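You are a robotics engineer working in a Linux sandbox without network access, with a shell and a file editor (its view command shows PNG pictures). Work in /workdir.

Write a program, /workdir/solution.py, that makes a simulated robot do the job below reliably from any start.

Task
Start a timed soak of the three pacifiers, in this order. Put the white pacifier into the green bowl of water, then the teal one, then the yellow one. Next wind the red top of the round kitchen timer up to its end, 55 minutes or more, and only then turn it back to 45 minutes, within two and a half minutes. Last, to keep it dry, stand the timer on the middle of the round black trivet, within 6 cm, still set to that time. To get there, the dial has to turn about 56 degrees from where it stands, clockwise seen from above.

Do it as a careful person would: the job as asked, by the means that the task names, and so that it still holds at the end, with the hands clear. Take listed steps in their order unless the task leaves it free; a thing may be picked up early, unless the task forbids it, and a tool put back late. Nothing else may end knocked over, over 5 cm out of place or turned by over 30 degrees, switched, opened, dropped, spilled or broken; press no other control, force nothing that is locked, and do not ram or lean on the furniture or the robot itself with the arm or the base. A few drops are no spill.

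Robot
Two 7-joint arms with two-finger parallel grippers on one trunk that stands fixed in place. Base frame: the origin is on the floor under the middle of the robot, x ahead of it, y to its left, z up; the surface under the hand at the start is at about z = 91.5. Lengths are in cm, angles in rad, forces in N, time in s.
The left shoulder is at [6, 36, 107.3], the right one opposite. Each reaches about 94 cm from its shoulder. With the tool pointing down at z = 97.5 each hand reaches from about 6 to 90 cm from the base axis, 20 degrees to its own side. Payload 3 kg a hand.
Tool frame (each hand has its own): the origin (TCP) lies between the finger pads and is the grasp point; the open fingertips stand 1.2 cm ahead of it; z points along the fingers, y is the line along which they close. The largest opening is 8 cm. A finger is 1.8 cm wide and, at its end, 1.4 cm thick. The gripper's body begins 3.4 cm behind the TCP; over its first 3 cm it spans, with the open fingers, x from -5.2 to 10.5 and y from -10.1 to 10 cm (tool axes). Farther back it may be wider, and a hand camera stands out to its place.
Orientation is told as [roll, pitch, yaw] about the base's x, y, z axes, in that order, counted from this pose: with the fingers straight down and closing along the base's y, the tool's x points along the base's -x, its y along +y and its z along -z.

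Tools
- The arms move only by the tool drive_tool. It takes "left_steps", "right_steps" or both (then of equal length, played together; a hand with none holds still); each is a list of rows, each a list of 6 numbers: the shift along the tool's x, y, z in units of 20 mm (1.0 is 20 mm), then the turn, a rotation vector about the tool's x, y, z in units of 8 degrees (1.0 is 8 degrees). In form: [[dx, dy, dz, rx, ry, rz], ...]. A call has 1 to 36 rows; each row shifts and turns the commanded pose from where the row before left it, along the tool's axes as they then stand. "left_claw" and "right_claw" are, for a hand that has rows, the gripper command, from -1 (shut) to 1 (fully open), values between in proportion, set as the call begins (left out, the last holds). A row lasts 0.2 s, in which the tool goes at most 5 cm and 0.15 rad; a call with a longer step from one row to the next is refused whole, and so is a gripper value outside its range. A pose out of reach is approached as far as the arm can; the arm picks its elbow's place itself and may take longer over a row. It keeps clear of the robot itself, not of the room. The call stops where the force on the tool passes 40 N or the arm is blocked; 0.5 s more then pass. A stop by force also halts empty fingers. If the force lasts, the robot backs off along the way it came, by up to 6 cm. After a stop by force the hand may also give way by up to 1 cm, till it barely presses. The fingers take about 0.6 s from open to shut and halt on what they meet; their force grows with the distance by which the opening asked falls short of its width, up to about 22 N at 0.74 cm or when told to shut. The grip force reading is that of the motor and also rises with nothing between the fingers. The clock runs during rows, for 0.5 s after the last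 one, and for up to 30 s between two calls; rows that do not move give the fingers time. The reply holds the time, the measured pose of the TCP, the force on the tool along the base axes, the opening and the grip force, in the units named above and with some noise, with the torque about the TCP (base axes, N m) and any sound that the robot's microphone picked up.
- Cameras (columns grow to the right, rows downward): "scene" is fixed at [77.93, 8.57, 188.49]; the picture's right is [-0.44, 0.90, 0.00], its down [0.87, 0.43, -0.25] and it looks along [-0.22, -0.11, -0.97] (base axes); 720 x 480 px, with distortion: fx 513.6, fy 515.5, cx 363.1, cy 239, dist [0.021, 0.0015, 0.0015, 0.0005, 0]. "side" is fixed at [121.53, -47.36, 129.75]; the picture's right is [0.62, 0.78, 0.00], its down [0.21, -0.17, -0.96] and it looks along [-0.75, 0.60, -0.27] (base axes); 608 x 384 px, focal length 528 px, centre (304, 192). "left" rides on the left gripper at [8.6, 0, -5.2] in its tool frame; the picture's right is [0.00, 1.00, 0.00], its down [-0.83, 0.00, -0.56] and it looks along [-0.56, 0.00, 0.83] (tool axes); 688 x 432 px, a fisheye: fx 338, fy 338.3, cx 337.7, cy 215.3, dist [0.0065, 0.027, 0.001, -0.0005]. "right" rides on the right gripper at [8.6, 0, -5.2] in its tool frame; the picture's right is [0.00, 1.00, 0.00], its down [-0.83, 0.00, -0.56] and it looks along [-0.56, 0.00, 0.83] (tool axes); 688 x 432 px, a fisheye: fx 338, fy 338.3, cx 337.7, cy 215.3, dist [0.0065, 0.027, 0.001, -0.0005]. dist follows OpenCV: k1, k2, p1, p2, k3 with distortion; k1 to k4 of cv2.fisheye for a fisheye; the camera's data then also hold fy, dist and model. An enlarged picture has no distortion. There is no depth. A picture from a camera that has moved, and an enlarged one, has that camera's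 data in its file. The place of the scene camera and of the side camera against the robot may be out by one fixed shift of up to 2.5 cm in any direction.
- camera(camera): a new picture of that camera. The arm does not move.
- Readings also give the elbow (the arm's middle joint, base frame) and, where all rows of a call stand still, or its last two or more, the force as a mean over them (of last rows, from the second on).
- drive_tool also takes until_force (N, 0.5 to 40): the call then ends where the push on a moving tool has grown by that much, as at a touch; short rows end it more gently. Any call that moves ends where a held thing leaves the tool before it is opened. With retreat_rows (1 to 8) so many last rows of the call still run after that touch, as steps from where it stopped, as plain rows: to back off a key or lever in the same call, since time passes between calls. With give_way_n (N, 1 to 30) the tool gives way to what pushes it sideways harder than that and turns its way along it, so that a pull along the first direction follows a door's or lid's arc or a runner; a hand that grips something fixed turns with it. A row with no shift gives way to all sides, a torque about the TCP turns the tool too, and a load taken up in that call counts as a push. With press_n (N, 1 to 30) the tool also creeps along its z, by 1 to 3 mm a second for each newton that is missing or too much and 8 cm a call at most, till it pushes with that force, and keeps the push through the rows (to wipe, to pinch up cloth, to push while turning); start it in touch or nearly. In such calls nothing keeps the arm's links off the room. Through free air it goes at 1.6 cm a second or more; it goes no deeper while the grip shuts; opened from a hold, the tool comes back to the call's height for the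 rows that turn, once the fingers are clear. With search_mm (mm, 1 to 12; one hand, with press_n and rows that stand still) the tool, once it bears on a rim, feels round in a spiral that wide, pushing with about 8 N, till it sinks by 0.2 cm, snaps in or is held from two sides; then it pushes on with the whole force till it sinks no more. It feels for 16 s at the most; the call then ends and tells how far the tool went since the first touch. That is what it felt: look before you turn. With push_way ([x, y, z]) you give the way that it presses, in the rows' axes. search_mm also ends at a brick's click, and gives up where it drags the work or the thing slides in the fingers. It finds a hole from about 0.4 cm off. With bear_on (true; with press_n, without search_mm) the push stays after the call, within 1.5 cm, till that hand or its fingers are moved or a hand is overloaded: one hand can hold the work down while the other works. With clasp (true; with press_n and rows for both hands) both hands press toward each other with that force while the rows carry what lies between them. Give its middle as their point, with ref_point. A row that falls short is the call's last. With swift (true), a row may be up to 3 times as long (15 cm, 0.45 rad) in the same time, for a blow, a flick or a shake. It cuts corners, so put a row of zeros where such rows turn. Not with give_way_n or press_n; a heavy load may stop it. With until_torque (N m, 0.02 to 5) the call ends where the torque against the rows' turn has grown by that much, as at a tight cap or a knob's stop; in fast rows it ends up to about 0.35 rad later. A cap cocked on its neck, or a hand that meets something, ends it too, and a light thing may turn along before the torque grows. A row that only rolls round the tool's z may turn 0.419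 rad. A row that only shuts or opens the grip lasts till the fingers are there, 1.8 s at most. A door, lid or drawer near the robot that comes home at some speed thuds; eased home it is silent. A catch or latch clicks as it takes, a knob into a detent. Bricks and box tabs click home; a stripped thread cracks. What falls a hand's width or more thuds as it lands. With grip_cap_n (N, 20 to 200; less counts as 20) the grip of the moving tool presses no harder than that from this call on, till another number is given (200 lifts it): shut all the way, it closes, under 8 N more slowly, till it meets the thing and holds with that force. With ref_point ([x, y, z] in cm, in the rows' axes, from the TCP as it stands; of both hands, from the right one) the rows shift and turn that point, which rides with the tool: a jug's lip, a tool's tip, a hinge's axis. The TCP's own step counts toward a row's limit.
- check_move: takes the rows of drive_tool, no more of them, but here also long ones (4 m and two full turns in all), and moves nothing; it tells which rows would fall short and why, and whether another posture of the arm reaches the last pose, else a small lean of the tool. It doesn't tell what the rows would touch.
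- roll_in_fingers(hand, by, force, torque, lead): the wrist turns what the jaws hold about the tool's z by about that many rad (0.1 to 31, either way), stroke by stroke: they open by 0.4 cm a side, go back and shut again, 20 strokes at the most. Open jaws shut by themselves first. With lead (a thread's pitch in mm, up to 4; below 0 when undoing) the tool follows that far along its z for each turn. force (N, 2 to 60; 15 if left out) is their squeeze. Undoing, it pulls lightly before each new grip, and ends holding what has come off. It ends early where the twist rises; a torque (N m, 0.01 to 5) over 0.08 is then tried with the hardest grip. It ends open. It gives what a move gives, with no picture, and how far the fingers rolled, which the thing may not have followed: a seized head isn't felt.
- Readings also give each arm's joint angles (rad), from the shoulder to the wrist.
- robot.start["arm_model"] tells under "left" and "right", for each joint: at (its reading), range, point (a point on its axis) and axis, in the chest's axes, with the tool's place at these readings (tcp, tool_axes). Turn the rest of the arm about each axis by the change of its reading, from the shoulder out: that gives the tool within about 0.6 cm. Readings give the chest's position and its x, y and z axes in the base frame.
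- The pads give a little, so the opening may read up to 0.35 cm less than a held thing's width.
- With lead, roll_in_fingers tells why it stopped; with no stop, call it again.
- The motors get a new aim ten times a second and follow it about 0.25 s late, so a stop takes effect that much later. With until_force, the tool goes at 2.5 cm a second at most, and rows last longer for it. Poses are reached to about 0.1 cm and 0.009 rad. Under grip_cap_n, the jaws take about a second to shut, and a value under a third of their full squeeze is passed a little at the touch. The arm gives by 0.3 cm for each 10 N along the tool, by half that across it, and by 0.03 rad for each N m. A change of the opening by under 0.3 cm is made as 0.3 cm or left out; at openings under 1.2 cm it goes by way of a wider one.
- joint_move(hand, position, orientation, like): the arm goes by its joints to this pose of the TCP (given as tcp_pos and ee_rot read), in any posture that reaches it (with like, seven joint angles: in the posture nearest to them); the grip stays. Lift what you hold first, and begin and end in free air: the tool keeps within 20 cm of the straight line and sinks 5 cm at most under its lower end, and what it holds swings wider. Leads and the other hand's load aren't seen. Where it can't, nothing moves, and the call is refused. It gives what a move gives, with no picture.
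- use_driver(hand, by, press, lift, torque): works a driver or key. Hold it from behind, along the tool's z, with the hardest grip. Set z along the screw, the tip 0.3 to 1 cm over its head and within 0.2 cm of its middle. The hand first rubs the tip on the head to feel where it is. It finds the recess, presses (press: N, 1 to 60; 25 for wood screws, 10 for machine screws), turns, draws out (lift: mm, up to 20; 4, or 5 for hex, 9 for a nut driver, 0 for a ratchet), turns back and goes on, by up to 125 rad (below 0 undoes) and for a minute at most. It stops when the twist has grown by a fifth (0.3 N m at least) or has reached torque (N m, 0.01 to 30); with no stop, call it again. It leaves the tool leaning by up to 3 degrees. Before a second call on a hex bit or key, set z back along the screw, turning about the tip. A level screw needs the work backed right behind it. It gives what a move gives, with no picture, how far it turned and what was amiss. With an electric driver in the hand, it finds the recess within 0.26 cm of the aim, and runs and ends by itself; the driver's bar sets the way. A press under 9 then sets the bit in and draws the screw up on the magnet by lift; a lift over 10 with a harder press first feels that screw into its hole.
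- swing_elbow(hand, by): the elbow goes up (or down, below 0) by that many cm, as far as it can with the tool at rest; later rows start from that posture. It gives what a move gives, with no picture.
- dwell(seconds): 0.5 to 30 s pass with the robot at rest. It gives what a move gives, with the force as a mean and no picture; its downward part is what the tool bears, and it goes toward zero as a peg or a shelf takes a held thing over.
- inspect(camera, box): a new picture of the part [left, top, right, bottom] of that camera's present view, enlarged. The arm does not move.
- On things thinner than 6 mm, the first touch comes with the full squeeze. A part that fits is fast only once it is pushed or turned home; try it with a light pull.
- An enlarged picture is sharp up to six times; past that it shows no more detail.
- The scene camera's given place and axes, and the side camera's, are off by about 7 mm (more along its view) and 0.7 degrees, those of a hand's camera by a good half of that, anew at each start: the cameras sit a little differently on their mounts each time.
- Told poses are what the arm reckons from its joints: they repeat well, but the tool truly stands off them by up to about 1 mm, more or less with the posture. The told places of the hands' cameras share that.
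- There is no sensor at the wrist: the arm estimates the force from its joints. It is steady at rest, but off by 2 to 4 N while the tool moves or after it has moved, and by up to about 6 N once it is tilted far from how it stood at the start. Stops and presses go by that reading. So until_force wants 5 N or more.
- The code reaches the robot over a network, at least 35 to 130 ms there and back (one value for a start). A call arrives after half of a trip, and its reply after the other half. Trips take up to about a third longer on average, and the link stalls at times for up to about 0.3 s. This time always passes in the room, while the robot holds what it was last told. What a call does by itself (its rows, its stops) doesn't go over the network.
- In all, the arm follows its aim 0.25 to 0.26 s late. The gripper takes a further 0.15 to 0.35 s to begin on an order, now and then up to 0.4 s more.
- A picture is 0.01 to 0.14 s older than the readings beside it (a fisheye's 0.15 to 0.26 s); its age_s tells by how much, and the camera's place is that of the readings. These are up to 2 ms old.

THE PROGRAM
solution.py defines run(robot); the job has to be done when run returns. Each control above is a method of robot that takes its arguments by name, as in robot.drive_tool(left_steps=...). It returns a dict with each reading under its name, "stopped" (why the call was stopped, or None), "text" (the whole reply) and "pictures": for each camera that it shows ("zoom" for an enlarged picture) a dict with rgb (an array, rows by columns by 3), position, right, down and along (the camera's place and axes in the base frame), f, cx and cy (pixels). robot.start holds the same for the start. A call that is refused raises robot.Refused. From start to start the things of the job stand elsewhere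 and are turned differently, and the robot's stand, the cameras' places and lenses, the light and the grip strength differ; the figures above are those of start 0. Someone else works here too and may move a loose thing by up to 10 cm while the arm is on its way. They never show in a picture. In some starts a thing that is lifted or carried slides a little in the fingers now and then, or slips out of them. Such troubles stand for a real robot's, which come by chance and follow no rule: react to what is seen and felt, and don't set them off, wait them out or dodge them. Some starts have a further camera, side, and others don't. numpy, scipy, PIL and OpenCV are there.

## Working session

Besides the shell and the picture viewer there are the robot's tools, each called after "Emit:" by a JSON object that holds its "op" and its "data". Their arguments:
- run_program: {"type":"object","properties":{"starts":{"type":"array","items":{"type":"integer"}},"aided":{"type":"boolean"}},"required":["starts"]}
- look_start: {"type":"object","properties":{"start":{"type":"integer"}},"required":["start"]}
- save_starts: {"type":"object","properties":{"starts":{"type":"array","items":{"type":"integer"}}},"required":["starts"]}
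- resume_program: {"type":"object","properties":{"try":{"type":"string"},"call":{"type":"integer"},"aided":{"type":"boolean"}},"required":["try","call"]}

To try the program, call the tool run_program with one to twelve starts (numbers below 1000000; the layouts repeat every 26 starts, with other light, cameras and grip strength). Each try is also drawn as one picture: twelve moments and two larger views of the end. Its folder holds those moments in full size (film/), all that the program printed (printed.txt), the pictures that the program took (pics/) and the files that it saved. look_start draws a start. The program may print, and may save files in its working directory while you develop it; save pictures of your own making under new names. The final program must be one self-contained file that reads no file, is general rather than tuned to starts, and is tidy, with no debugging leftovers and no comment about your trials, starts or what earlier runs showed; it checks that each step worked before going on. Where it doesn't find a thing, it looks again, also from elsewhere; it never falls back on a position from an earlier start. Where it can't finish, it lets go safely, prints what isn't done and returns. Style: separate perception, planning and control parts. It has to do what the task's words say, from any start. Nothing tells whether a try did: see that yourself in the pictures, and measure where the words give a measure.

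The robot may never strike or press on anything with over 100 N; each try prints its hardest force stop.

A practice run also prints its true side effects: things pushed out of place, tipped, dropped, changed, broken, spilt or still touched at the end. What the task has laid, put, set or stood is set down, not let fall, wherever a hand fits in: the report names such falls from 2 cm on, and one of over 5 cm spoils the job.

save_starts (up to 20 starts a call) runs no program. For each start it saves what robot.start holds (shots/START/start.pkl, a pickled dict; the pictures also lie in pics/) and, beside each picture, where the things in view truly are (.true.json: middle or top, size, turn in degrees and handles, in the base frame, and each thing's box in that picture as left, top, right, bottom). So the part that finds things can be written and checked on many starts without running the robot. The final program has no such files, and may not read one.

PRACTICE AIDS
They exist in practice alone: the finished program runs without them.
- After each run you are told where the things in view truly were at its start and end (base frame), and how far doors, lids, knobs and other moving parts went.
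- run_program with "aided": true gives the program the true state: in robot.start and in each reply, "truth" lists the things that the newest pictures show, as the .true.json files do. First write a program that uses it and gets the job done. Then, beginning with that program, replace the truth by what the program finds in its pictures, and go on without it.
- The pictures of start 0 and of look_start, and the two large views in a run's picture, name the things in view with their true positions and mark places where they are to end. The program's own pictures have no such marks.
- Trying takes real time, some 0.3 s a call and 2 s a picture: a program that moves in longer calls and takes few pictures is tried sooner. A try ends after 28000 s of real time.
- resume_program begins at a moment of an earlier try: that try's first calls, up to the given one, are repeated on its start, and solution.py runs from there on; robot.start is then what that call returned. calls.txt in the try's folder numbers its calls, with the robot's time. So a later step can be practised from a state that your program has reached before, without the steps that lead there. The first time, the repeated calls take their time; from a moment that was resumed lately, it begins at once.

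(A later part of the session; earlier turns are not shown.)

```bash
cd /workdir && cat src/p0_head.py src/p1_percep.py
```

```text
"""Soak three pacifiers in the bowl, set the kitchen timer and stand it on the trivet.

Lengths are in cm, angles in rad unless named otherwise, places in the robot's base frame.
"""
from collections import namedtuple

import cv2
import numpy as np
from scipy.ndimage import map_coordinates
from scipy.spatial.transform import Rotation

# Shapes of the things; heights count from what they stand on.
COUNTER = 91.5
BULB_RADIUS, BULB_HEIGHT, MIDDLE_HEIGHT = 0.8, 3.3, 1.7  # of a pacifier
BOWL_RADIUS, BOWL_HEIGHT = 7.5, 5.6
TRIVET_RADIUS, TRIVET_HEIGHT = 9.0, 1.8
TIMER_RADIUS, TIMER_HEIGHT = 3.1, 6.2
CAP_PROFILE = ((3.1, 5.0), (3.1, 5.3), (2.6, 5.95), (1.9, 6.2))  # (radius, height) of the red top
COLOURS = ("white", "teal", "yellow")

UP = np.array([0.0, 0.0, 1.0])


def at_height(place, z):
    return np.array([place[0], place[1], z], float)


def apart(a, b):
    """Distance between two places, seen from above."""
    return float(np.hypot(a[0] - b[0], a[1] - b[1]))


def heading(angle):
    """Level unit vectors for one or more angles about z."""
    return np.stack([np.cos(angle), np.sin(angle), np.zeros_like(angle)], -1)


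def capped(vector, length):
    return vector * length / max(np.linalg.norm(vector), length)


def wrap(angle):
    return (angle + np.pi) % (2 * np.pi) - np.pi


# ---------------------------------------------------------------------------
# Perception
# ---------------------------------------------------------------------------

# For each thing, the score from which a find counts and the one from which it is sure.
SCORES = {"white": (0.48, 0.72), "teal": (0.32, 0.55), "yellow": (0.32, 0.55),
          "bowl": (0.25, 0.4), "trivet": (0.25, 0.5), "timer": (0.25, 0.6)}
CLUTTER_STEP = 0.15  # between the points that cover what lies in the bowl


class View:
    """A picture with the model of the camera that took it."""

    def __init__(self, picture, shift=0.0):
        self.rgb = np.asarray(picture["rgb"], np.float32) / 255
        self.origin = np.array(picture["position"], float) + shift
        self.axes = np.array([picture["right"], picture["down"], picture["along"]], float)
        self.focal = np.array([picture["f"], picture.get("fy", picture["f"])], float)
        self.centre = np.array([picture["cx"], picture["cy"]], float)
        self.fisheye = picture.get("model") == "fisheye"
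        self.dist = np.append(picture.get("dist", ()), np.zeros(5))[:5]
        self.level = 1.2 * float(np.percentile(self.rgb.max(2), 25))

    def project(self, points):
        """Pixels (column, row) of points in the base frame."""
        x, y, z = np.moveaxis((points - self.origin) @ self.axes.T, -1, 0)
        if self.fisheye:
            off = np.hypot(x, y) + 1e-9
            angle = np.arctan2(off, z)
            gain = angle * np.polyval(np.append(self.dist[3::-1], 1), angle ** 2) / off
            x, y = x * gain, y * gain
        else:
            k1, k2, p1, p2, k3 = self.dist
            x, y = x / np.maximum(z, 1e-3), y / np.maximum(z, 1e-3)
            r2 = np.minimum(x * x + y * y, 2.0)
            gain = 1 + r2 * (k1 + r2 * (k2 + r2 * k3))
            x, y = (x * gain + 2 * p1 * x * y + p2 * (r2 + 2 * x * x),
                    y * gain + 2 * p2 * x * y + p1 * (r2 + 2 * y * y))
        return np.stack([x, y], -1) * self.focal + self.centre

    def sample(self, points):
        """The picture's colours at a grid of points; black outside the picture."""
        return cv2.remap(self.rgb, self.project(points).astype(np.float32), None, cv2.INTER_LINEAR)

    def through(self, point, z):
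        """Where the line of sight through a point meets the height z."""
        ray = point - self.origin
        return self.origin + ray * (z - self.origin[2]) / ray[2]


def grid(centre, half, step, normal=UP):
    """A square of points round a centre, in the plane across the normal."""
    first = np.cross([0.0, 1.0, 0.0], normal)
    first /= np.linalg.norm(first)
    second = np.cross(normal, first) / np.linalg.norm(normal)
    ticks = np.arange(-round(half / step), round(half / step) + 1) * step
    return centre + ticks[:, None, None] * first + ticks[None, :, None] * second


def above(value, limit, softness):
    """A soft comparison, from 0 (well under the limit) to 1 (well over it)."""
    return np.clip((value - limit) / softness + 0.5, 0, 1)


def tint(rgb, name, level):
    """How well each pixel has a material's colour; level is the counter's brightness."""
    hue, sat, val = cv2.split(cv2.cvtColor(rgb, cv2.COLOR_RGB2HSV))

    def hues(middle, half, softness):
        return above(half, np.abs((hue - middle + 180) % 360 - 180), softness)

    rules = {
        "teat": lambda: (hues(40, 12, 4) * above(sat, 0.38, 0.12) * above(val, level, 0.12)
                         * (1 - above(hue, 40, 3) * above(sat, 0.72, 0.08))),
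        "yellow": lambda: hues(52, 13, 4) * above(sat, 0.33, 0.1) * above(val, level, 0.12),
        "teal": lambda: hues(172, 26, 8) * above(sat, 0.25, 0.1) * above(val, 0.15, 0.1),
        "white": lambda: above(0.3, sat, 0.1) * above(val, 1.1 * level, 0.12),
        "green": lambda: hues(110, 42, 12) * above(sat, 0.22, 0.12) * above(val, 0.12, 0.1),
        "cream": lambda: above(0.38, sat, 0.1) * above(val, level, 0.12) * hues(40, 45, 20).clip(sat < 0.15),
        "red": lambda: hues(0, 12, 4) * above(sat, 0.35, 0.15) * above(val, 0.2, 0.1),
        "iron": lambda: above(0.27, sat, 0.12) * above(0.55, val, 0.2) * above(val, 0.03, 0.03),
    }
    return rules[name]().astype(np.float32)


def ring_mean(layer, inner, outer, step):
    """Mean of a layer over a ring (or disc) round each of its cells."""
    ticks = np.arange(-np.ceil(outer / step), np.ceil(outer / step) + 1) * step
    radius = np.hypot(*np.meshgrid(ticks, ticks))
    kernel = above(outer, radius, step) * (above(radius, inner, step) if inner else 1)
    return cv2.filter2D(layer, -1, (kernel / kernel.sum()).astype(np.float32), borderType=cv2.BORDER_CONSTANT)


def ring_votes(step, *rings):
    """Round each cell, the share of directions in which every (layer, radius) holds."""
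    rows, cols = rings[0][0].shape
    pad = int(max(radius for _, radius in rings) / step) + 2
    padded = [(np.pad(layer, pad), radius) for layer, radius in rings]
    ways = heading(np.linspace(0, 2 * np.pi, 60, endpoint=False))[:, :2]
    votes = np.zeros((rows, cols), np.float32)
    for way in ways:
        vote = 1
        for layer, radius in padded:
            i, j = pad + np.round(way * radius / step).astype(int)
            vote = vote * layer[i:i + rows, j:j + cols]
        votes += vote
    return votes / len(ways)


def peaks(score, points, least, spacing, most=6):
    """The best separate places of a score map, as (point, score), best first."""
    score, found = score.copy(), []
    while len(found) < most and score.max() >= least:
        top = np.unravel_index(score.argmax(), score.shape)
        near = np.linalg.norm(points - points[top], axis=-1) < spacing
        weight = np.maximum(score[near] - 0.85 * score[top], 0)
        found.append((weight @ points[near] / weight.sum(), float(score[top])))
        score[near] = 0
    return found


def best_shift(rate, stages, weights):
    """Coarse-to-fine search for the shift that is rated best; stages are (span, count, edge width)."""
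    best = np.zeros(3)
    for span, count, width in stages:
        ticks = [np.linspace(-span, span, count) * w if w else [0.0] for w in weights]
        shifts = best + np.stack(np.meshgrid(*ticks), -1).reshape(-1, 3)
        rates = rate(shifts, width)
        best = shifts[rates.argmax()]
    return best, float(rates.max())


def read_at(layer, pixels):
    return map_coordinates(layer, [pixels[..., 1], pixels[..., 0]], order=1, mode="nearest")


# Edges on a finger's camera side as (outward from the pad, along the tool): ends, normal,
# and whether the normal is known to point from the dark pad to the light finger.
FINGER_EDGES = (((0.85, 0.85), (0.85, -0.45), (1, 0), True),
                ((0.70, -0.68), (0.05, -1.24), (0.65, -0.76), True),
                ((0.95, 1.1), (1.25, 1.1), (0, 1), False),
                ((0.1, 1.1), (0.7, 1.1), (0, 1), False),
                ((1.36, 0.85), (1.36, -0.4), (1, 0), False))


def mount_error(view, tcp, tool, opening):
    """How far a hand camera sits from its told place (tool axes), from where it sees the fingers."""
    points, normals, signed = [], [], []
    for first, last, normal, known in FINGER_EDGES:
        for out, along in np.linspace(first, last, int(apart(first, last) / 0.15)):
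            for side in (-1, 1):
                points.append(tcp + tool @ [0.9, side * (opening / 2 + out), along])
                normals.append(tool @ [0, side * normal[0], normal[1]])
                signed.append(known)
    points, normals = np.array(points), np.array(normals)
    light = np.log(cv2.GaussianBlur(view.rgb.mean(2), (0, 0), 0.8) + 0.05)

    def rate(shifts, width):
        moved = points - (shifts @ view.axes)[:, None]
        step = (read_at(light, view.project(moved + width * normals))
                - read_at(light, view.project(moved - width * normals)))
        return np.where(signed, step, 0.5 * np.abs(step)).mean(1)

    shift, contrast = best_shift(rate, ((1.0, 21, 0.12), (0.15, 9, 0.07), (0.04, 7, 0.06)), (1, 1, 1.6))
    return tool.T @ (shift @ view.axes) if contrast > 0.25 else None


def find_bowl(view, near, half):
    """The middle of the bowl's rim: a green ring with the cream wall inside it."""
    step = 0.15
    points = grid(at_height(near, COUNTER + BOWL_HEIGHT), half + BOWL_RADIUS, step)
    rgb = view.sample(points)
    votes = ring_votes(step, (tint(rgb, "green", view.level), BOWL_RADIUS - 0.25),
                       (tint(rgb, "cream", view.level), BOWL_RADIUS - 0.9))
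    return peaks(votes, points, 0.2, 3.0, 1)


def slatted(view, centre):
    """How strongly the disc round a centre is striped like the trivet's grate, where the timer doesn't hide it."""
    step = 0.2
    points = grid(centre, 12.8, step)
    rgb = view.sample(points)
    hidden = (ring_mean(tint(rgb, "red", view.level), 0, 2.0, step) > 0.15) | (rgb.max(2) == 0)
    inside = (np.linalg.norm(points - centre, axis=-1) < 7.5) & ~hidden
    cells = max(inside.sum(), 80 / step ** 2)
    frequency = np.hypot(*np.meshgrid(*[np.fft.fftfreq(len(points), step)] * 2))
    best = 0.0
    for layer in (np.log(rgb.mean(2) + 0.05), tint(rgb, "iron", view.level)):
        detail = (layer - cv2.GaussianBlur(layer, (0, 0), 1.0 / step)) * inside
        spectrum = np.abs(np.fft.fft2(detail))[(frequency > 1 / 2.6) & (frequency < 1 / 1.6)]
        best = max(best, spectrum.max() / np.sqrt((detail ** 2).sum() * cells + 1e-9))
    return best


def find_trivet(view, near, half):
    """The middle of the trivet's top: a dark grey ring with slats across it."""
    step = 0.2
    points = grid(at_height(near, COUNTER + TRIVET_HEIGHT), half + TRIVET_RADIUS + 2, step)
    iron = tint(view.sample(points), "iron", view.level)
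    votes = ring_votes(step, (iron, TRIVET_RADIUS - 0.45), (1 - 0.7 * iron, TRIVET_RADIUS + 0.7))
    return [(point, score) for point, score in peaks(votes, points, 0.25, 9.0) if slatted(view, point) > 0.33]


def find_cap(view, near, half, floor=COUNTER):
    """Likely places of the timer's foot: a red disc of its size with no red round it."""
    step = 0.2
    points = grid(at_height(near, floor + TIMER_HEIGHT - 0.6), half + 5, step)
    red = tint(view.sample(points), "red", view.level)
    score = ring_mean(red, 0, 2.8, step) - 1.5 * ring_mean(red, 4.0, 5.0, step)
    return [(at_height(p, floor), s) for p, s in peaks(score, points, 0.45, 4.0)]


def fit_cap(view, foot):
    """The timer's foot, refined on the outline of its red top, and the outline's share that fits."""
    ways = heading(np.linspace(0, 2 * np.pi, 90, endpoint=False))
    body = np.concatenate([foot + radius * ways + height * UP for radius, height in CAP_PROFILE])
    hull = cv2.convexHull(view.project(body).astype(np.float32), returnPoints=False)[:, 0]
    outline, middle = body[hull], foot + 5.5 * UP
    sight = (middle - view.origin) / np.linalg.norm(middle - view.origin)
    normals = outline - middle
    normals -= np.outer(normals @ sight, sight)
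    normals /= np.linalg.norm(normals, axis=1, keepdims=True)
    red = cv2.GaussianBlur(tint(view.rgb, "red", view.level), (0, 0), 1.5)

    def rate(shifts, width):
        moved = outline + shifts[:, None]
        return (read_at(red, view.project(moved - width * normals))
                - read_at(red, view.project(moved + width * normals))).mean(1)

    shift, _ = best_shift(rate, ((1.2, 17, 0.3), (0.2, 11, 0.12), (0.04, 5, 0.1)), (1, 1, 0))
    return foot + shift, float(rate(shift[None], 0.25)[0])


def find_toppled(view, near, half):
    """The timer on its side, as its middle and the way its top points, or None: a red band beside a white one."""
    step = 0.2
    points = grid(at_height(near, COUNTER + 5), half, step)
    blobs = ring_mean(tint(view.sample(points), "red", view.level), 0, 1.5, step)
    red, white = (cv2.GaussianBlur(tint(view.rgb, name, view.level), (0, 0), 1.2) for name in ("red", "white"))
    arc = np.linspace(-1.3, 1.3, 13)
    flanks = np.array([(along, side, 0.0) for along in (-0.2, 0.1) for side in (-3.45, 3.45)])

    def band(along):
        return np.stack([np.full_like(arc, along), TIMER_RADIUS * np.sin(arc), TIMER_RADIUS * np.cos(arc)], -1)

    def fit(cap):
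        def rate(shifts, _):
            """Each shift is x, y and the way; the model's points are along, across and up from the cap."""
            def mean(layer, model):
                ways, centres = shifts[:, 2:], cap + shifts[:, None] * [1, 1, 0]
                return read_at(layer, view.project(centres + model[:, :1] * heading(ways) + model[:, 2:] * UP
                                                   + model[:, 1:2] * heading(ways + np.pi / 2))).mean(1)

            return (mean(red, band(0.0)) * (mean(white, band(-0.5)) + mean(white, band(-1.35))) / 2
                    - mean(red, band(-0.85)) - mean(red, band(-2.75)) - 0.5 * mean(red, flanks))

        shift, score = best_shift(rate, ((2.4, 25, 0), (0.3, 11, 0), (0.06, 5, 0)), (1, 1, np.pi / 2.4))
        return score, at_height(cap + shift, cap[2]) - 2.15 * heading(shift[2]), float(shift[2])

    fits = [fit(at_height(blob, COUNTER + TIMER_RADIUS)) for blob, _ in peaks(blobs, points, 0.2, 4.0, 3)]
    score, *toppled = max(fits, key=lambda each: each[0], default=(0.0,))
    return toppled if score > 0.45 else None


Sighting = namedtuple("Sighting", "bulb middle score")


def find_pacifiers(view, colour, points, step):
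    """Pacifiers of one colour on a grid of points, best first: a round orange bulb with its shield by it."""
    rgb = view.sample(points)
    shields = {name: tint(rgb, name, view.level) for name in COLOURS}
    teat = tint(rgb, "teat", view.level)
    if colour == "yellow":
        # Glare and tinted light shift both hues, but the teat stays redder than its shield.
        hue = cv2.cvtColor(rgb, cv2.COLOR_RGB2HSV)[..., 0]
        warm = np.maximum(teat, shields["yellow"])
        usual = ring_mean(hue * warm, 0, 3.0, step) / (ring_mean(warm, 0, 3.0, step) + 1e-3)
        teat = warm * above(np.maximum(usual - 2.5, 37), hue, 3)
    bulb = (ring_mean(teat, 0, 0.9 * BULB_RADIUS, step)
            - ring_mean(teat, 1.15 * BULB_RADIUS, 1.7 * BULB_RADIUS, step))
    area = {name: ring_mean(layer, 1.0, 3.2, step) * np.pi * (3.2 ** 2 - 1) for name, layer in shields.items()}
    body = np.maximum(teat, shields[colour])
    if colour == "white":
        score = ((bulb - ring_mean(teat, 2.4, 3.4, step)) * above(area["white"], 1.5, 2.0)
                 * above(1.5, area["teal"], 1.0) * above(2.5, area["yellow"], 1.5))
    else:
        alone = ring_mean(body, 0, 2.0, step) - 2 * ring_mean(body, 3.8, 4.8, step)
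        score = (0.6 * bulb + 0.4 * alone) * above(area[colour], 1.2, 1.6)
    found = []
    for point, value in peaks(score, points, 0.3, 3.0, 3):
        distance = np.linalg.norm(points - point, axis=-1)
        centre, _ = (peaks(bulb * (distance < 1.5), points, 0.05, 1.0, 1) or [(point, 0.0)])[0]
        weight = (body - 0.7 * teat + 1e-9) * (np.linalg.norm(points - centre, axis=-1) < 3.4)
        middle = np.tensordot(weight, points, 2) / weight.sum()
        found.append(Sighting(view.through(centre, COUNTER + BULB_HEIGHT),
                              view.through(middle, COUNTER + MIDDLE_HEIGHT), value))
    return found


def sight_pacifier(view, colour, near, within):
    """A close look for the pacifier whose bulb is expected near a place."""
    step = 0.07
    points = grid(near, within + 4, step, view.origin - near)
    for seen in find_pacifiers(view, colour, points, step):
        if np.linalg.norm(seen.bulb - near) < within and seen.score > SCORES[colour][0]:
            return seen
    return None


def bowl_holds(view, bowl, colour):
    """Whether a pacifier of that colour shows in the bowl; the white one is told by its teat."""
    step = 0.1
    points = grid(bowl, BOWL_RADIUS, step)
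    rgb = view.sample(points)
    hue, sat, val = cv2.split(cv2.cvtColor(rgb, cv2.COLOR_RGB2HSV))
    layer = {"white": tint(rgb, "teat", view.level) * (sat > 0.42),
             "teal": tint(rgb, "teal", view.level),
             "yellow": (hue > 38) & (hue < 65) & (sat > 0.45) & (val < 0.92)}[colour]
    return layer[np.linalg.norm(points - bowl, axis=-1) < BOWL_RADIUS - 0.9].sum() * step ** 2 > 0.9


def bowl_clutter(view, bowl):
    """Points, counted from the bowl's middle, that cover what lies in it; told by sharp edges under the water."""
    points = grid(at_height(bowl, COUNTER + 2.5), 6, CLUTTER_STEP)
    offsets = (points - bowl)[..., :2]
    light = np.log(cv2.GaussianBlur(view.sample(points), (0, 0), 1) + 0.05)
    edges = np.hypot(*np.gradient(light, CLUTTER_STEP, axis=(0, 1))).max(2) > 0.3
    edges &= np.linalg.norm(offsets, axis=-1) < 4.4
    return offsets[ring_mean(edges.astype(np.float32), 0, 0.8, CLUTTER_STEP) > 0.3]


def find(view, name, near, half):
    """Likely places of a thing within half of a place, as (place, score), best first."""
    if name in COLOURS:
        step = 0.15
        points = grid(at_height(near, COUNTER + BULB_HEIGHT), half + 4, step)
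        return [(seen.bulb, seen.score) for seen in find_pacifiers(view, name, points, step)]
    return {"bowl": find_bowl, "timer": find_cap, "trivet": find_trivet}[name](view, near, half)


SCALE_STEP, SCALE_RISE, SCALE_TOP = 0.5, 0.025, 5.0  # degrees a column, cm a row, the band's upper edge


def scale_pattern():
    """The ink on the dial's band, unrolled counter-clockwise from zero, from its upper edge down."""
    fine = 4
    sheet = np.zeros((round(1.5 / SCALE_RISE) * fine, round(360 / SCALE_STEP) * fine), np.float32)
    degree, cm = fine / SCALE_STEP, fine / SCALE_RISE
    for minute in range(60):
        length, half = (0.66, 1.0) if minute % 5 == 0 else (0.5, 0.5)
        columns = np.arange(round((6 * minute - half) * degree), round((6 * minute + half) * degree))
        sheet[round((1.38 - length) * cm):round(1.38 * cm), columns] = 0.7
        if minute % 10 == 0:
            text = str(minute)
            for index, digit in enumerate(text):
                blank = np.zeros((120, 100), np.uint8)
                glyph = cv2.putText(blank, digit, (5, 105), cv2.FONT_HERSHEY_SIMPLEX, 4, 255, 15)
                x, y, w, h = cv2.boundingRect(glyph)
                size = (round(7.0 * degree * w / 70), round(0.54 * cm))
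                left = round((6 * minute + 7.4 * (index + 0.5 - len(text) / 2)) * degree - size[0] / 2)
                top = round(0.08 * cm)
                ink = cv2.resize(glyph[y:y + h, x:x + w], size) / 255
                sheet[top:top + size[1], np.arange(left, left + size[0])] = ink
    sheet = cv2.resize(sheet, None, fx=1 / fine, fy=1 / fine, interpolation=cv2.INTER_AREA)
    return cv2.GaussianBlur(sheet, (0, 0), 0.9)


Dial = namedtuple("Dial", "minutes mark")


def read_dial(view, foot, expected):
    """The minutes at the base's red mark and the way the mark faces; either is None where it isn't seen.

    The ticks give the angle and the numbers the tens; the expected range only decides a close call.
    """
    facing = np.arctan2(*(view.origin - foot)[1::-1])
    angles = facing + np.radians(np.arange(-50, 50, SCALE_STEP))

    def unroll(heights):
        return view.sample(foot + TIMER_RADIUS * heading(angles) + heights[..., None] * UP)

    heights = SCALE_TOP + np.arange(0.6, -0.6, -SCALE_RISE)
    green = cv2.GaussianBlur(np.log(unroll(heights[:, None])[..., 1] + 0.05), (0, 0), 2)
    edge = heights[np.gradient(green, axis=0).argmax(0)]
    middle = np.abs(angles - facing) < np.radians(42)
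    top = np.polyval(np.polyfit(angles[middle] - facing, edge[middle], 2), angles - facing)

    red, green = unroll(top - np.arange(1.8, 2.5, SCALE_RISE)[:, None]).mean(0).T[:2]
    redness = np.convolve((red - green) / (red + green + 0.03), np.ones(5) / 5, "same")
    peak = redness.argmax()
    flanks = redness[np.clip([peak - 12, peak + 12], 0, len(angles) - 1)]
    if redness[peak] - flanks.max() < 0.15:
        return Dial(None, None)
    weight = np.maximum(redness - (redness[peak] + flanks.max()) / 2, 0) * (np.abs(np.arange(len(angles)) - peak) < 8)
    mark = float(weight @ angles / weight.sum())

    grey = unroll(top - np.arange(0.08, 1.3, SCALE_RISE)[:, None]).mean(2)[:, middle]
    paper = cv2.GaussianBlur(cv2.dilate(grey, np.ones((15, 21))), (0, 0), 5)
    ink = np.clip(1 - grey / (paper + 1e-3), 0, 0.7)
    pattern = scale_pattern()
    pattern = np.hstack([pattern, pattern])
    whole = cv2.matchTemplate(pattern, ink, cv2.TM_CCOEFF_NORMED).max(0)
    digits = cv2.matchTemplate(pattern[:31], ink[:24], cv2.TM_CCOEFF_NORMED).max(0)
    ten = round(60 / SCALE_STEP)
    starts = whole.argmax() % ten + ten * np.arange(6)
    minutes = (starts * SCALE_STEP + np.degrees(mark - angles[middle][0])) % 360 / 6
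    likeness = np.array([digits[max(start - 2, 0):start + 3].max() for start in starts])
    likeness += 0.05 * ((minutes >= expected[0]) & (minutes <= expected[1]))
    second, best = np.argsort(likeness)[-2:]
    if whole.max() < 0.5 or likeness[best] - likeness[second] < 0.02:
        return Dial(None, mark)
    return Dial(float(minutes[best]), mark)
```

```bash
cd /workdir && cat src/p3_ctrl.py | head -330
```

```text
# ---------------------------------------------------------------------------
# Control
# ---------------------------------------------------------------------------

CRUISE = COUNTER + 11  # a TCP height at which hand and load pass over the bowl and the timer
BRISK = 3.3  # cm a row, through free air
STILL = [0.0] * 6


class Unfinished(Exception):
    """A step that could not be done."""


class Arm:
    """One arm with its gripper and its camera."""

    def __init__(self, robot, hand):
        self.robot, self.hand = robot, hand
        self.mounts = []
        self._note(robot.start)
        self._calibrate(robot.start["pictures"][hand])

    def _note(self, reply):
        self.axes = Rotation.from_euler("xyz", reply[self.hand + "_ee_rot"]).as_matrix() @ DOWN
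        yaw, lean, _ = Rotation.from_matrix(self.axes @ DOWN).as_euler("ZYX")
        place = np.array(reply[self.hand + "_tcp_pos"], float)
        self.pose = Pose(self.hand, place, unwrapped(self.hand, place, yaw), lean)
        self.opening = reply[self.hand + "_gripper_width"]
        self.time = reply["time"]

    def _calibrate(self, picture):
        if self.opening > 3.5 and len(self.mounts) < 3:
            error = mount_error(View(picture), self.pose.place, self.axes, self.opening)
            if error is not None:
                self.mounts.append(error)

    def _view(self, picture):
        return View(picture, self.axes @ np.median(self.mounts or [np.zeros(3)], axis=0))

    def look(self):
        picture = self.robot.camera(camera=self.hand)["pictures"][self.hand]
        self._calibrate(picture)
        return self._view(picture)

    def zoom(self, view, centre, radius):
        """An enlarged picture of a ball in the present view."""
        size = np.array(view.rgb.shape[1::-1])
        half = view.focal[0] * radius / np.linalg.norm(centre - view.origin) * size / size[1]
        middle = np.clip(view.project(centre), half, size - half)
        box = [int(value) for value in np.clip(np.r_[middle - half, middle + half], 0, np.r_[size, size])]
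        return self._view(self.robot.inspect(camera=self.hand, box=box)["pictures"]["zoom"])

    def _drive(self, rows, opening=None, **options):
        if opening is not None:
            options[self.hand + "_claw"] = opening / 4 - 1
        reply = self.robot.drive_tool(**{self.hand + "_steps": rows}, **options)
        self._note(reply)
        return not reply["stopped"]

    def _rows(self, goal, pace):
        rows, place, axes = [], self.pose.place, self.axes
        for pose in self.pose.way_to(goal, pace):
            shift = capped(axes.T @ (pose.place - place), 4.8)
            spin = capped(Rotation.from_matrix(axes.T @ pose.axes).as_rotvec(), 0.145)
            rows.append([*(shift / 2).tolist(), *(np.degrees(spin) / 8).tolist()])
            place, axes = place + axes @ shift, axes @ Rotation.from_rotvec(spin).as_matrix()
        return rows

    def is_at(self, goal, slack=0.15):
        turn = np.hypot(goal.yaw - self.pose.yaw, goal.lean - self.pose.lean)
        return np.linalg.norm(goal.place - self.pose.place) < slack and turn < slack / 5

    def move(self, goal, pace=BRISK, opening=None, touch=None):
        """Go straight to a pose at pace cm a row, ending at a push of touch N; tells if it got there."""
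        options = {"until_force": touch} if touch else {}
        for _ in range(2):
            rows = self._rows(goal, pace) + [STILL]
            for first in range(0, len(rows), 20):
                if not self._drive(rows[first:first + 20], opening, **options):
                    return False
                opening = None
            if self.is_at(goal, 0.25):
                return True
        return self.is_at(goal, 0.6)

    def travel(self, goal, pace=BRISK, opening=None, over=CRUISE):
        """Go to a pose by way of a safe height: up, across, down."""
        if apart(goal.place, self.pose.place) < 1.5 and abs(goal.yaw - self.pose.yaw) < 0.3:
            return self.move(goal, pace, opening)
        top = max(over, goal.place[2], self.pose.place[2])
        if self.pose.place[2] < top - 1:
            self.move(self.pose.at_z(top).within_reach(), pace)
        if goal.place[2] < top - 1:
            if not self.move(goal.at_z(top).within_reach(), pace, opening):
                return False
        return self.move(goal, pace, opening)

    def rise(self, z, pace=2.0):
        """Go up to a height, unless the tool is there already."""
        if self.pose.place[2] < z - 0.3:
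            self.move(self.pose.at_z(z).within_reach(FULL_STRETCH), pace)

    def survey(self, place, opening=None):
        """A view straight down on a place."""
        self.rise(CRUISE)
        self.travel(survey_pose(self.hand, place), opening=opening)
        return self.look()

    def park(self):
        """Go beside the work; by the joints where the straight way is barred."""
        goal = parking_pose(self.hand, self.pose.yaw)
        if apart(goal.place, self.pose.place) > 3:
            self.rise(COUNTER + 20, BRISK)
            if not self.move(goal) and self.pose.place[2] > COUNTER + 19:
                self._note(self.robot.joint_move(hand=self.hand, position=goal.place.tolist(), orientation=[0, 0, 0],
                                                 like=self.robot.start[self.hand + "_joint angles"]))

    def grip(self, opening):
        self._drive([STILL], opening)
        return self.opening

    def press_and_roll(self, turn, force):
        """Bear down along the tool and roll it clockwise, seen from above."""
        count = int(abs(np.degrees(turn)) / 10) + 1
        roll = [0.0] * 5 + [float(np.degrees(turn) / count / 8)]
        self._drive([STILL] * 6 + [roll] * count + [STILL], press_n=force)


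class Room:
    """Both arms and where the things were last seen."""

    def __init__(self, robot):
        self.robot = robot
        self.arms = {hand: Arm(robot, hand) for hand in SHOULDERS}
        self.arm = self.arms["right"]  # the one in use
        self.places = {}
        self.load = None  # the pose in which the held thing was taken
        self.vacated = []  # places on the counter from which something was taken
        self.doubts = []  # (name, place) of finds that a close look did not bear out

    def others(self, *names):
        return {name: place for name, place in self.places.items() if name not in names}

    def use(self, hand):
        """The arm of one hand, with the other one out of its way."""
        self.arm = self.arms[hand]
        for arm in self.arms.values():
            if arm is not self.arm:
                arm.park()
        return self.arm

    def holds(self, least):
        """Whether the load is still between the fingers, told by their opening."""
        if self.arms[self.load.hand].opening < least:
            self.load = None
        return self.load is not None

    def unload(self, pose):
        """Lower the load till it bears, at a pose like the one in which it was taken, and let go."""
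        arm = self.use(pose.hand)
        arm.travel(pose.at_z(CRUISE).within_reach(), 2.0)
        arm.move(pose.shifted(-0.3 * UP), 0.5, touch=6)
        arm.grip(min(arm.opening + 2, 8.0))
        self.load = None

    def overview(self):
        for arm in self.arms.values():
            arm.park()
        return View(self.robot.camera(camera="scene")["pictures"]["scene"])

    def spot(self, view, name, near=WORK_MIDDLE, half=50, least=0.0):
        """Look for a thing in a view and keep its place; gives the find's score, or 0 where there is none."""
        rated = [(score - 0.08 * sum(other == name and apart(place, at) < 3 for other, at in self.doubts), place)
                 for place, score in find(view, name, near, half) if in_workspace(place)]
        score, place = max(rated, key=lambda pair: pair[0], default=(0, None))
        if score <= max(least, SCORES[name][0]):
            return 0.0
        self.places[name] = place
        return score

    def refresh(self, view, name, half=12):
        """Follow a thing near its last place; tells if it was there."""
        return name in self.places and self.spot(view, name, self.places[name], half) > 0

    def _lookouts(self, last):
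        """Views for a search, each with the middle and the half width of what it covers."""
        if last is not None:
            yield self.arm.survey(last), last, 20
        yield self.overview(), WORK_MIDDLE, 50
        for place in SURVEY_PLACES:
            yield self.use(nearest_hand(place)).survey(place), place, 25

    def search(self, name):
        """Find a thing anew: round its last place, from the scene camera, then over the whole counter."""
        hand, best = self.arm.hand, 0.0
        for view, near, half in self._lookouts(self.places.pop(name, None)):
            best = self.spot(view, name, near, half, best) or best
            if best > SCORES[name][1]:
                break
        self.use(hand)
        if not best:
            raise Unfinished(f"the {name}{' pacifier' if name in COLOURS else ''} was not found")

    def leave(self):
        """Set down whatever is still held where it was taken, and draw both hands clear."""
        if self.load:
            self.unload(self.load)
        for arm in self.arms.values():
            arm.park()

    def know(self, *names):
        """Search for those of some things whose places aren't known."""
        for name in names:
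            if name not in self.places:
                self.search(name)


class Soak:
    """Puts pacifiers into the bowl."""

    LEAST_WIDTH = 0.4  # of a held pacifier

    def __init__(self, room):
        self.room = room
        self.clutter = np.zeros((0, 2))  # where the pacifiers in the bowl lie, from its middle
        self.missed = []  # poses from which the present pacifier was not seen or not caught

    def put_in(self, colour):
        room = self.room
        self.missed = []
        for _ in range(14):
            room.know("bowl", colour)
            released = False
            if self._beside_bowl(colour):
                if not self._pick(colour):
                    room.search(colour)
                    continue
                released = self._release_in_bowl(room.arm)
            if self._lies_in_bowl(colour, released):
                return
        raise Unfinished(f"the {colour} pacifier could not be put into the bowl")

    def _beside_bowl(self, colour):
        return apart(self.room.places[colour], self.room.places["bowl"]) > BOWL_RADIUS - 1.5

    def _missed_near(self, place):
        return [pose for pose in self.missed if apart(pose.place, place) < 3]

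    def _aim(self, colour):
        """Look at a pacifier from over its grasp till grip and place are settled; gives both, or None."""
        room = self.room
        grip, aim = PINCH, room.places[colour]
        for _ in range(4):
            pose = plan_grasp(room.arm.hand, aim, grip, room.others(colour), self._missed_near(aim))
            over = (pose or survey_pose(nearest_hand(aim), aim)).at_z(CRUISE + 1).within_reach()
            room.use(over.hand).travel(over, opening=grip.wide)
            view = room.arm.look()
            room.refresh(view, "bowl")
            room.refresh(view, "timer")
            seen = sight_pacifier(view, colour, room.places[colour], 5.0)
            if seen is None:
                room.doubts.append((colour, aim))
                break
            room.places[colour] = seen.bulb
            fallen = apart(seen.bulb, seen.middle) > 1.0
            change = len(self._missed_near(seen.middle)) % 3 == 2
            planned_grip, planned_aim = grip, aim
            grip, aim = (CLASP, seen.middle) if fallen != change else (PINCH, seen.bulb)
            if pose and grip == planned_grip and apart(aim, planned_aim) < 1.5:
                return grip, pose.shifted(at_height(aim - planned_aim, 0))
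        self.missed.append(over._replace(place=aim))
        return None

    def _pick(self, colour):
        """Take a pacifier and lift it; tells if the hand holds it."""
        room, grasp = self.room, self._aim(colour)
        if grasp is None:
            return False
        arm, (grip, pose) = room.arm, grasp
        arm.move(pose.at_z(CRUISE))
        arm.move(pose, 1.0, touch=8)
        if arm.is_at(pose, 0.6):
            arm.grip(grip.snug)
            if self.LEAST_WIDTH < arm.grip(0) < grip.snug:
                room.vacated.append(pose.place)
                room.load = arm.pose
                arm.rise(CRUISE)
                if room.holds(self.LEAST_WIDTH):
                    return True
            else:
                arm.grip(grip.wide)
        self.missed.append(pose)
        return False

    def _release_in_bowl(self, arm):
        """Lower the held pacifier onto the bowl's floor and let go; tells if it was held until then."""
        room, taken = self.room, self.room.load
        lowest = max(taken.place[2] + 0.3, COUNTER + 2.7)
        blocked = []
        for _ in range(9):
            bowl = room.places["bowl"]
            pose = plan_release(arm.hand, bowl, self.clutter, blocked, taken.lean, arm.opening + 1.4)
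            arm.travel((pose or survey_pose(arm.hand, bowl)).at_z(CRUISE).within_reach(), 2.5)
            if not room.holds(self.LEAST_WIDTH):
                return False
            if not room.refresh(arm.look(), "bowl", 15):
                room.search("bowl")
                continue
            if apart(room.places["bowl"], bowl) > 1.0:
                continue
            if pose is None:
                break
            pose = pose.shifted(room.places["bowl"] - bowl).at_z(lowest)
            bowl = room.places["bowl"]
            arm.move(pose.at_z(CRUISE - 0.8), 2.0)
            arm.move(pose, 0.5, touch=5 + 1.5 * len(blocked))
            if not room.holds(self.LEAST_WIDTH):
                return False
            if room.refresh(arm.look(), "bowl", 15) and apart(room.places["bowl"], bowl) < 1.2:
                if arm.pose.place[2] < lowest + 2.2 or len(blocked) == 3:
                    arm.grip(arm.opening + 1.4)
                    room.load = None
                    return True
                blocked.append(pose)
            arm.rise(CRUISE)
        self._pass_on(taken)
        return False

    def _pass_on(self, taken):
        """Set the held pacifier down where both hands reach it."""
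```

```bash
cd /workdir && cat src/p3_ctrl.py | sed -n 330,700p
```

```text
        """Set the held pacifier down where both hands reach it."""
        room = self.room
        spot = free_spot(room.vacated, room.others(), lambda at: all(reaches_into(hand, at) for hand in SHOULDERS))
        if spot is None:
            raise Unfinished("the bowl could not be reached")
        room.unload(taken._replace(place=at_height(spot, taken.place[2]), yaw=outward_yaw(taken.hand, spot)))

    def _lies_in_bowl(self, colour, released):
        """Whether a pacifier is in the bowl, by two of three signs; else leave its place up to date.

        The signs: it was let go in the bowl, it shows in the bowl, it doesn't show beside the bowl.
        """
        room = self.room
        view = room.arm.survey(room.places["bowl"], 8.0)
        inside = room.refresh(view, "bowl", 15) and bowl_holds(view, room.places["bowl"], colour)
        beside = room.spot(view, colour, room.places["bowl"], 25, SCORES[colour][1]) and self._beside_bowl(colour)
        if sum([released, bool(inside), not beside]) >= 2:
            self.clutter = bowl_clutter(view, room.places["bowl"])
            del room.places[colour]
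            return True
        if not beside:
            room.search(colour)
        return False


class Timer:
    """Reads, winds and carries the timer."""

    LEAST_WIDTH = 5.6  # of its top, when held

    def __init__(self, room):
        self.room = room
        self.mark = None  # the way in which the base's red mark faces
        self.expected = (40.0, 52.0)  # about 56 degrees short of its end, and running down
        self.wound_at = None

    @property
    def foot(self):
        return self.room.places["timer"]

    def _locate(self, view, half=14):
        """Fit the timer near its last place, on the counter or on the trivet; tells if it stands there."""
        room, fits = self.room, []
        trivet = room.places["trivet"]
        for floor in (COUNTER, COUNTER + TRIVET_HEIGHT):
            for place, _ in find_cap(view, self.foot, half, floor)[:1]:
                foot, share = fit_cap(view, place)
                if (apart(foot, trivet) < TRIVET_RADIUS) == (floor > COUNTER) and share > 0.45:
                    fits.append((share, foot))
        if fits:
            room.places["timer"] = max(fits, key=lambda fit: fit[0])[1]
        return bool(fits)

    def _find_again(self):
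        """Find the timer after it was lost from view, and set it upright where it has toppled."""
        room = self.room
        for _ in range(6):
            last, view = self.foot, room.arm.survey(self.foot)
            if self._locate(view):
                return
            toppled = find_toppled(view, last, 20)
            if toppled is None:
                break
            middle, way = toppled
            room.places["timer"] = at_height(middle, COUNTER)
            if apart(middle, last) < 2.5:
                self._set_upright(middle, way)
        room.search("timer")

    def _set_upright(self, middle, way):
        """Take the toppled timer, tip it up and set it down again."""
        room = self.room
        plan = plan_upright(middle, way, room.others("timer"))
        if plan is None:
            raise Unfinished("the timer has toppled out of reach")
        take, put = plan
        arm = room.use(take.hand)
        arm.travel(take.at_z(CRUISE).within_reach(), opening=8.0)
        arm.move(take, 1.0, touch=8)
        if arm.is_at(take, 0.6) and self._hold(arm, COUNTER + 8):
            arm.move(put.at_z(COUNTER + 8), 2.0)
            arm.move(put.shifted(-1.0 * UP), 0.4, touch=5)
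        arm.grip(8.0)
        room.load = self.mark = None

    def _hold(self, arm, height):
        """Shut the fingers on the top and lift to a height; tells if the timer came along."""
        if not self.LEAST_WIDTH < arm.grip(0) < 6.6:
            return False
        self.room.load = arm.pose
        arm.rise(height, 1.5)
        return self.room.holds(self.LEAST_WIDTH)

    def _facing(self):
        """The side from which to look first: the mark's, or else the one away from the trivet."""
        if self.mark is not None:
            return self.mark
        return float(np.arctan2(*(self.foot - self.room.places["trivet"])[1::-1]))

    def read(self, arm, height):
        """The minutes that the timer shows, seen from a height over its foot, or None; goes round it if need be."""
        room, turn = self.room, 0.0
        for _ in range(10):
            foot, facing = self.foot, self._facing() + turn
            arm.travel(reading_pose(arm.hand, foot, facing, height), over=foot[2] + height)
            view = arm.look()
            if height > 12:
                room.refresh(view, "trivet")
            if not self._locate(view):
                room.doubts.append(("timer", foot))
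                self._find_again()
                height = 16
                continue
            if apart(self.foot, foot) > 4:
                continue
            dial = read_dial(arm.zoom(view, self.foot + 4 * UP, 3.6), self.foot, self.expected)
            if dial.minutes is not None:
                self.mark, self.expected = dial.mark, (dial.minutes - 3, dial.minutes + 2)
                return dial.minutes
            if dial.mark is not None and abs(wrap(dial.mark - facing)) > 0.3:
                self.mark, turn = dial.mark, 0.0
            else:
                turn += 1.2 if dial.mark is None else 0.4
        return None

    def _stroke(self, arm, minutes):
        """Turn the top by some minutes with the fingertips, bearing down so that the base holds still."""
        turn = float(np.clip(np.radians(6 * minutes), -1.5, 1.5))
        foot = self.foot
        pose = Pose(arm.hand, foot + 8 * UP, stroke_yaw(arm.hand, foot, turn, arm.pose.yaw), 0.0)
        if not arm.travel(pose, opening=5.2, over=pose.place[2]):
            return
        arm.move(pose.at_z(foot[2] + 6.5), 0.4, touch=6)
        touching = abs(arm.pose.place[2] - foot[2] - 7.1) < 0.45
        if touching and self._locate(arm.look(), 4) and apart(self.foot, arm.pose.place) < 0.35:
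            arm.press_and_roll(turn, 28)
            low, high = self.expected
            self.expected = (low + min(minutes, 0), high + max(minutes, 0))
        arm.move(arm.pose.at_z(foot[2] + 8.4), 1.0)

    def _fetch(self):
        """Bring the timer to a free place on the counter where a hand can wind it and look at it from all sides."""
        room = self.room
        spot = free_spot(room.vacated, room.others("timer"),
                         lambda at: winding_hand(at, at) and apart(at, self.foot) > 3)
        if spot is None:
            raise Unfinished("the timer could not be brought within reach")
        self._carry(lambda view: spot)

    def _winding_hand(self):
        return winding_hand(self.foot, self.room.places["trivet"])

    def _read_from_afar(self):
        """A reading from high enough to see the trivet too."""
        return self.read(self.room.use(self._winding_hand() or nearest_hand(self.foot)), 16)

    def set(self):
        """Wind the top up to its end, then turn it back to 45 minutes."""
        room = self.room
        room.know("timer", "trivet")
        minutes = self._read_from_afar()
        room.vacated.append(self.foot)
        for _ in range(14):
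            if minutes is not None:
                if minutes > 56.7 and self.wound_at is None:
                    self.wound_at = room.arm.time
                if self.wound_at is not None and room.arm.time - self.wound_at > 140:
                    self.wound_at = None
                if self.wound_at is not None and 44.8 < minutes < 46.1:
                    return
            if minutes is None or self._winding_hand() is None or self.foot[2] > COUNTER + 1:
                self._fetch()
                minutes = self._read_from_afar()
            else:
                arm = room.use(self._winding_hand())
                self._stroke(arm, (58.1 if self.wound_at is None else 45.4) - minutes)
                minutes = self.read(arm, 8)
        raise Unfinished("the timer could not be set")

    def _carry(self, target):
        """Take the timer by its top and set it down; target gives the place from a view, or None.

        Tells whether it was set down there, and leaves the timer's place up to date.
        """
        room = self.room
        things = room.others("timer", "trivet")
        foot, goal = self.foot, target(None)
        plan = plan_timer_carry(foot, goal, things, self._facing())
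        if plan is None:
            raise Unfinished("the timer is out of reach")
        take, put = plan
        arm = room.use(take.hand)
        done = self._take(arm, take) and self._set_down(arm, put, goal, target)
        arm.grip(8.0)
        arm.rise(COUNTER + 16)
        if not self._locate(arm.look()):
            self._find_again()
        return done

    def _take(self, arm, pose):
        """Come down round the top, see that it is between the fingers and lift it; tells if it is held."""
        planned = self.foot
        arm.travel(pose.shifted(3.5 * UP).within_reach(), opening=8.0)
        if not self._locate(arm.look()) or np.linalg.norm(self.foot - planned) > 2.5:
            return False
        pose = pose.shifted(self.foot - planned)
        arm.move(pose.shifted(3.0 * UP))
        arm.move(pose, 1.0, touch=8)
        return (arm.is_at(pose, 0.5) and self._locate(arm.look(), 4) and apart(self.foot, pose.place) < 0.5
                and self._hold(arm, COUNTER + TRIVET_HEIGHT + DIAL_GRIP_HEIGHT + 1.5))

    def _set_down(self, arm, pose, goal, target):
        """Carry the held timer over its goal and lower it till it bears; tells if it was held until then."""
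        room = self.room
        taken, height, force = arm.pose, arm.pose.place[2], 5
        for _ in range(6):
            arm.travel(pose.at_z(height), 2.0, over=height)
            room.places["timer"] = at_height(arm.pose.place, COUNTER)
            if not room.holds(self.LEAST_WIDTH):
                return False
            seen = target(arm.look())
            if seen is None:
                room.search("trivet")
                seen = room.places["trivet"]
            pose, moved, goal = pose.shifted(seen - goal), apart(seen, goal), seen
            if moved > 1.0:
                continue
            arm.move(pose.shifted(-0.6 * UP), 0.4, touch=force)
            if not room.holds(self.LEAST_WIDTH):
                return False
            seen = target(arm.look())
            if seen is None or apart(seen, goal) < 2.0:
                if (seen is not None and arm.pose.place[2] < pose.place[2] + 0.7) or force > 8:
                    room.load = None
                    room.places["timer"] = at_height(arm.pose.place, goal[2])
                    if self.mark is not None:
                        self.mark += arm.pose.yaw - taken.yaw
                    return True
                force += 2
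            arm.rise(height)
        raise Unfinished("the timer could not be set down")

    def stand_on_trivet(self):
        """Carry the timer to the trivet's middle and see that it stands there, still set."""
        room = self.room

        def trivet(view):
            return room.places["trivet"] if view is None or room.refresh(view, "trivet", 13) else None

        for _ in range(6):
            if not self._carry(trivet):
                continue
            minutes = self._read_from_afar()
            if minutes is not None and abs(minutes - 45) > 1.7:
                self.set()
            elif apart(self.foot, room.places["trivet"]) < 3:
                if minutes is None:
                    raise Unfinished("the timer could not be read on the trivet")
                return
        raise Unfinished("the timer could not be stood on the trivet")


def run(robot):
    room = Room(robot)
    soak, timer = Soak(room), Timer(room)
    steps = [(f"put the {colour} pacifier into the bowl", lambda colour=colour: soak.put_in(colour))
             for colour in COLOURS]
    steps += [("set the timer", timer.set), ("stand the timer on the trivet", timer.stand_on_trivet)]
    try:
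        view = room.overview()
        for name in OUTLINES:
            room.spot(view, name)
        while steps:
            steps[0][1]()
            print("done:", steps.pop(0)[0])
    except (Unfinished, robot.Refused) as trouble:
        print(f"stopped: {trouble}; not done:", ", ".join(name for name, _ in steps))
    try:
        room.leave()
    except robot.Refused as trouble:
        print(f"the hands could not be drawn clear: {trouble}")
```

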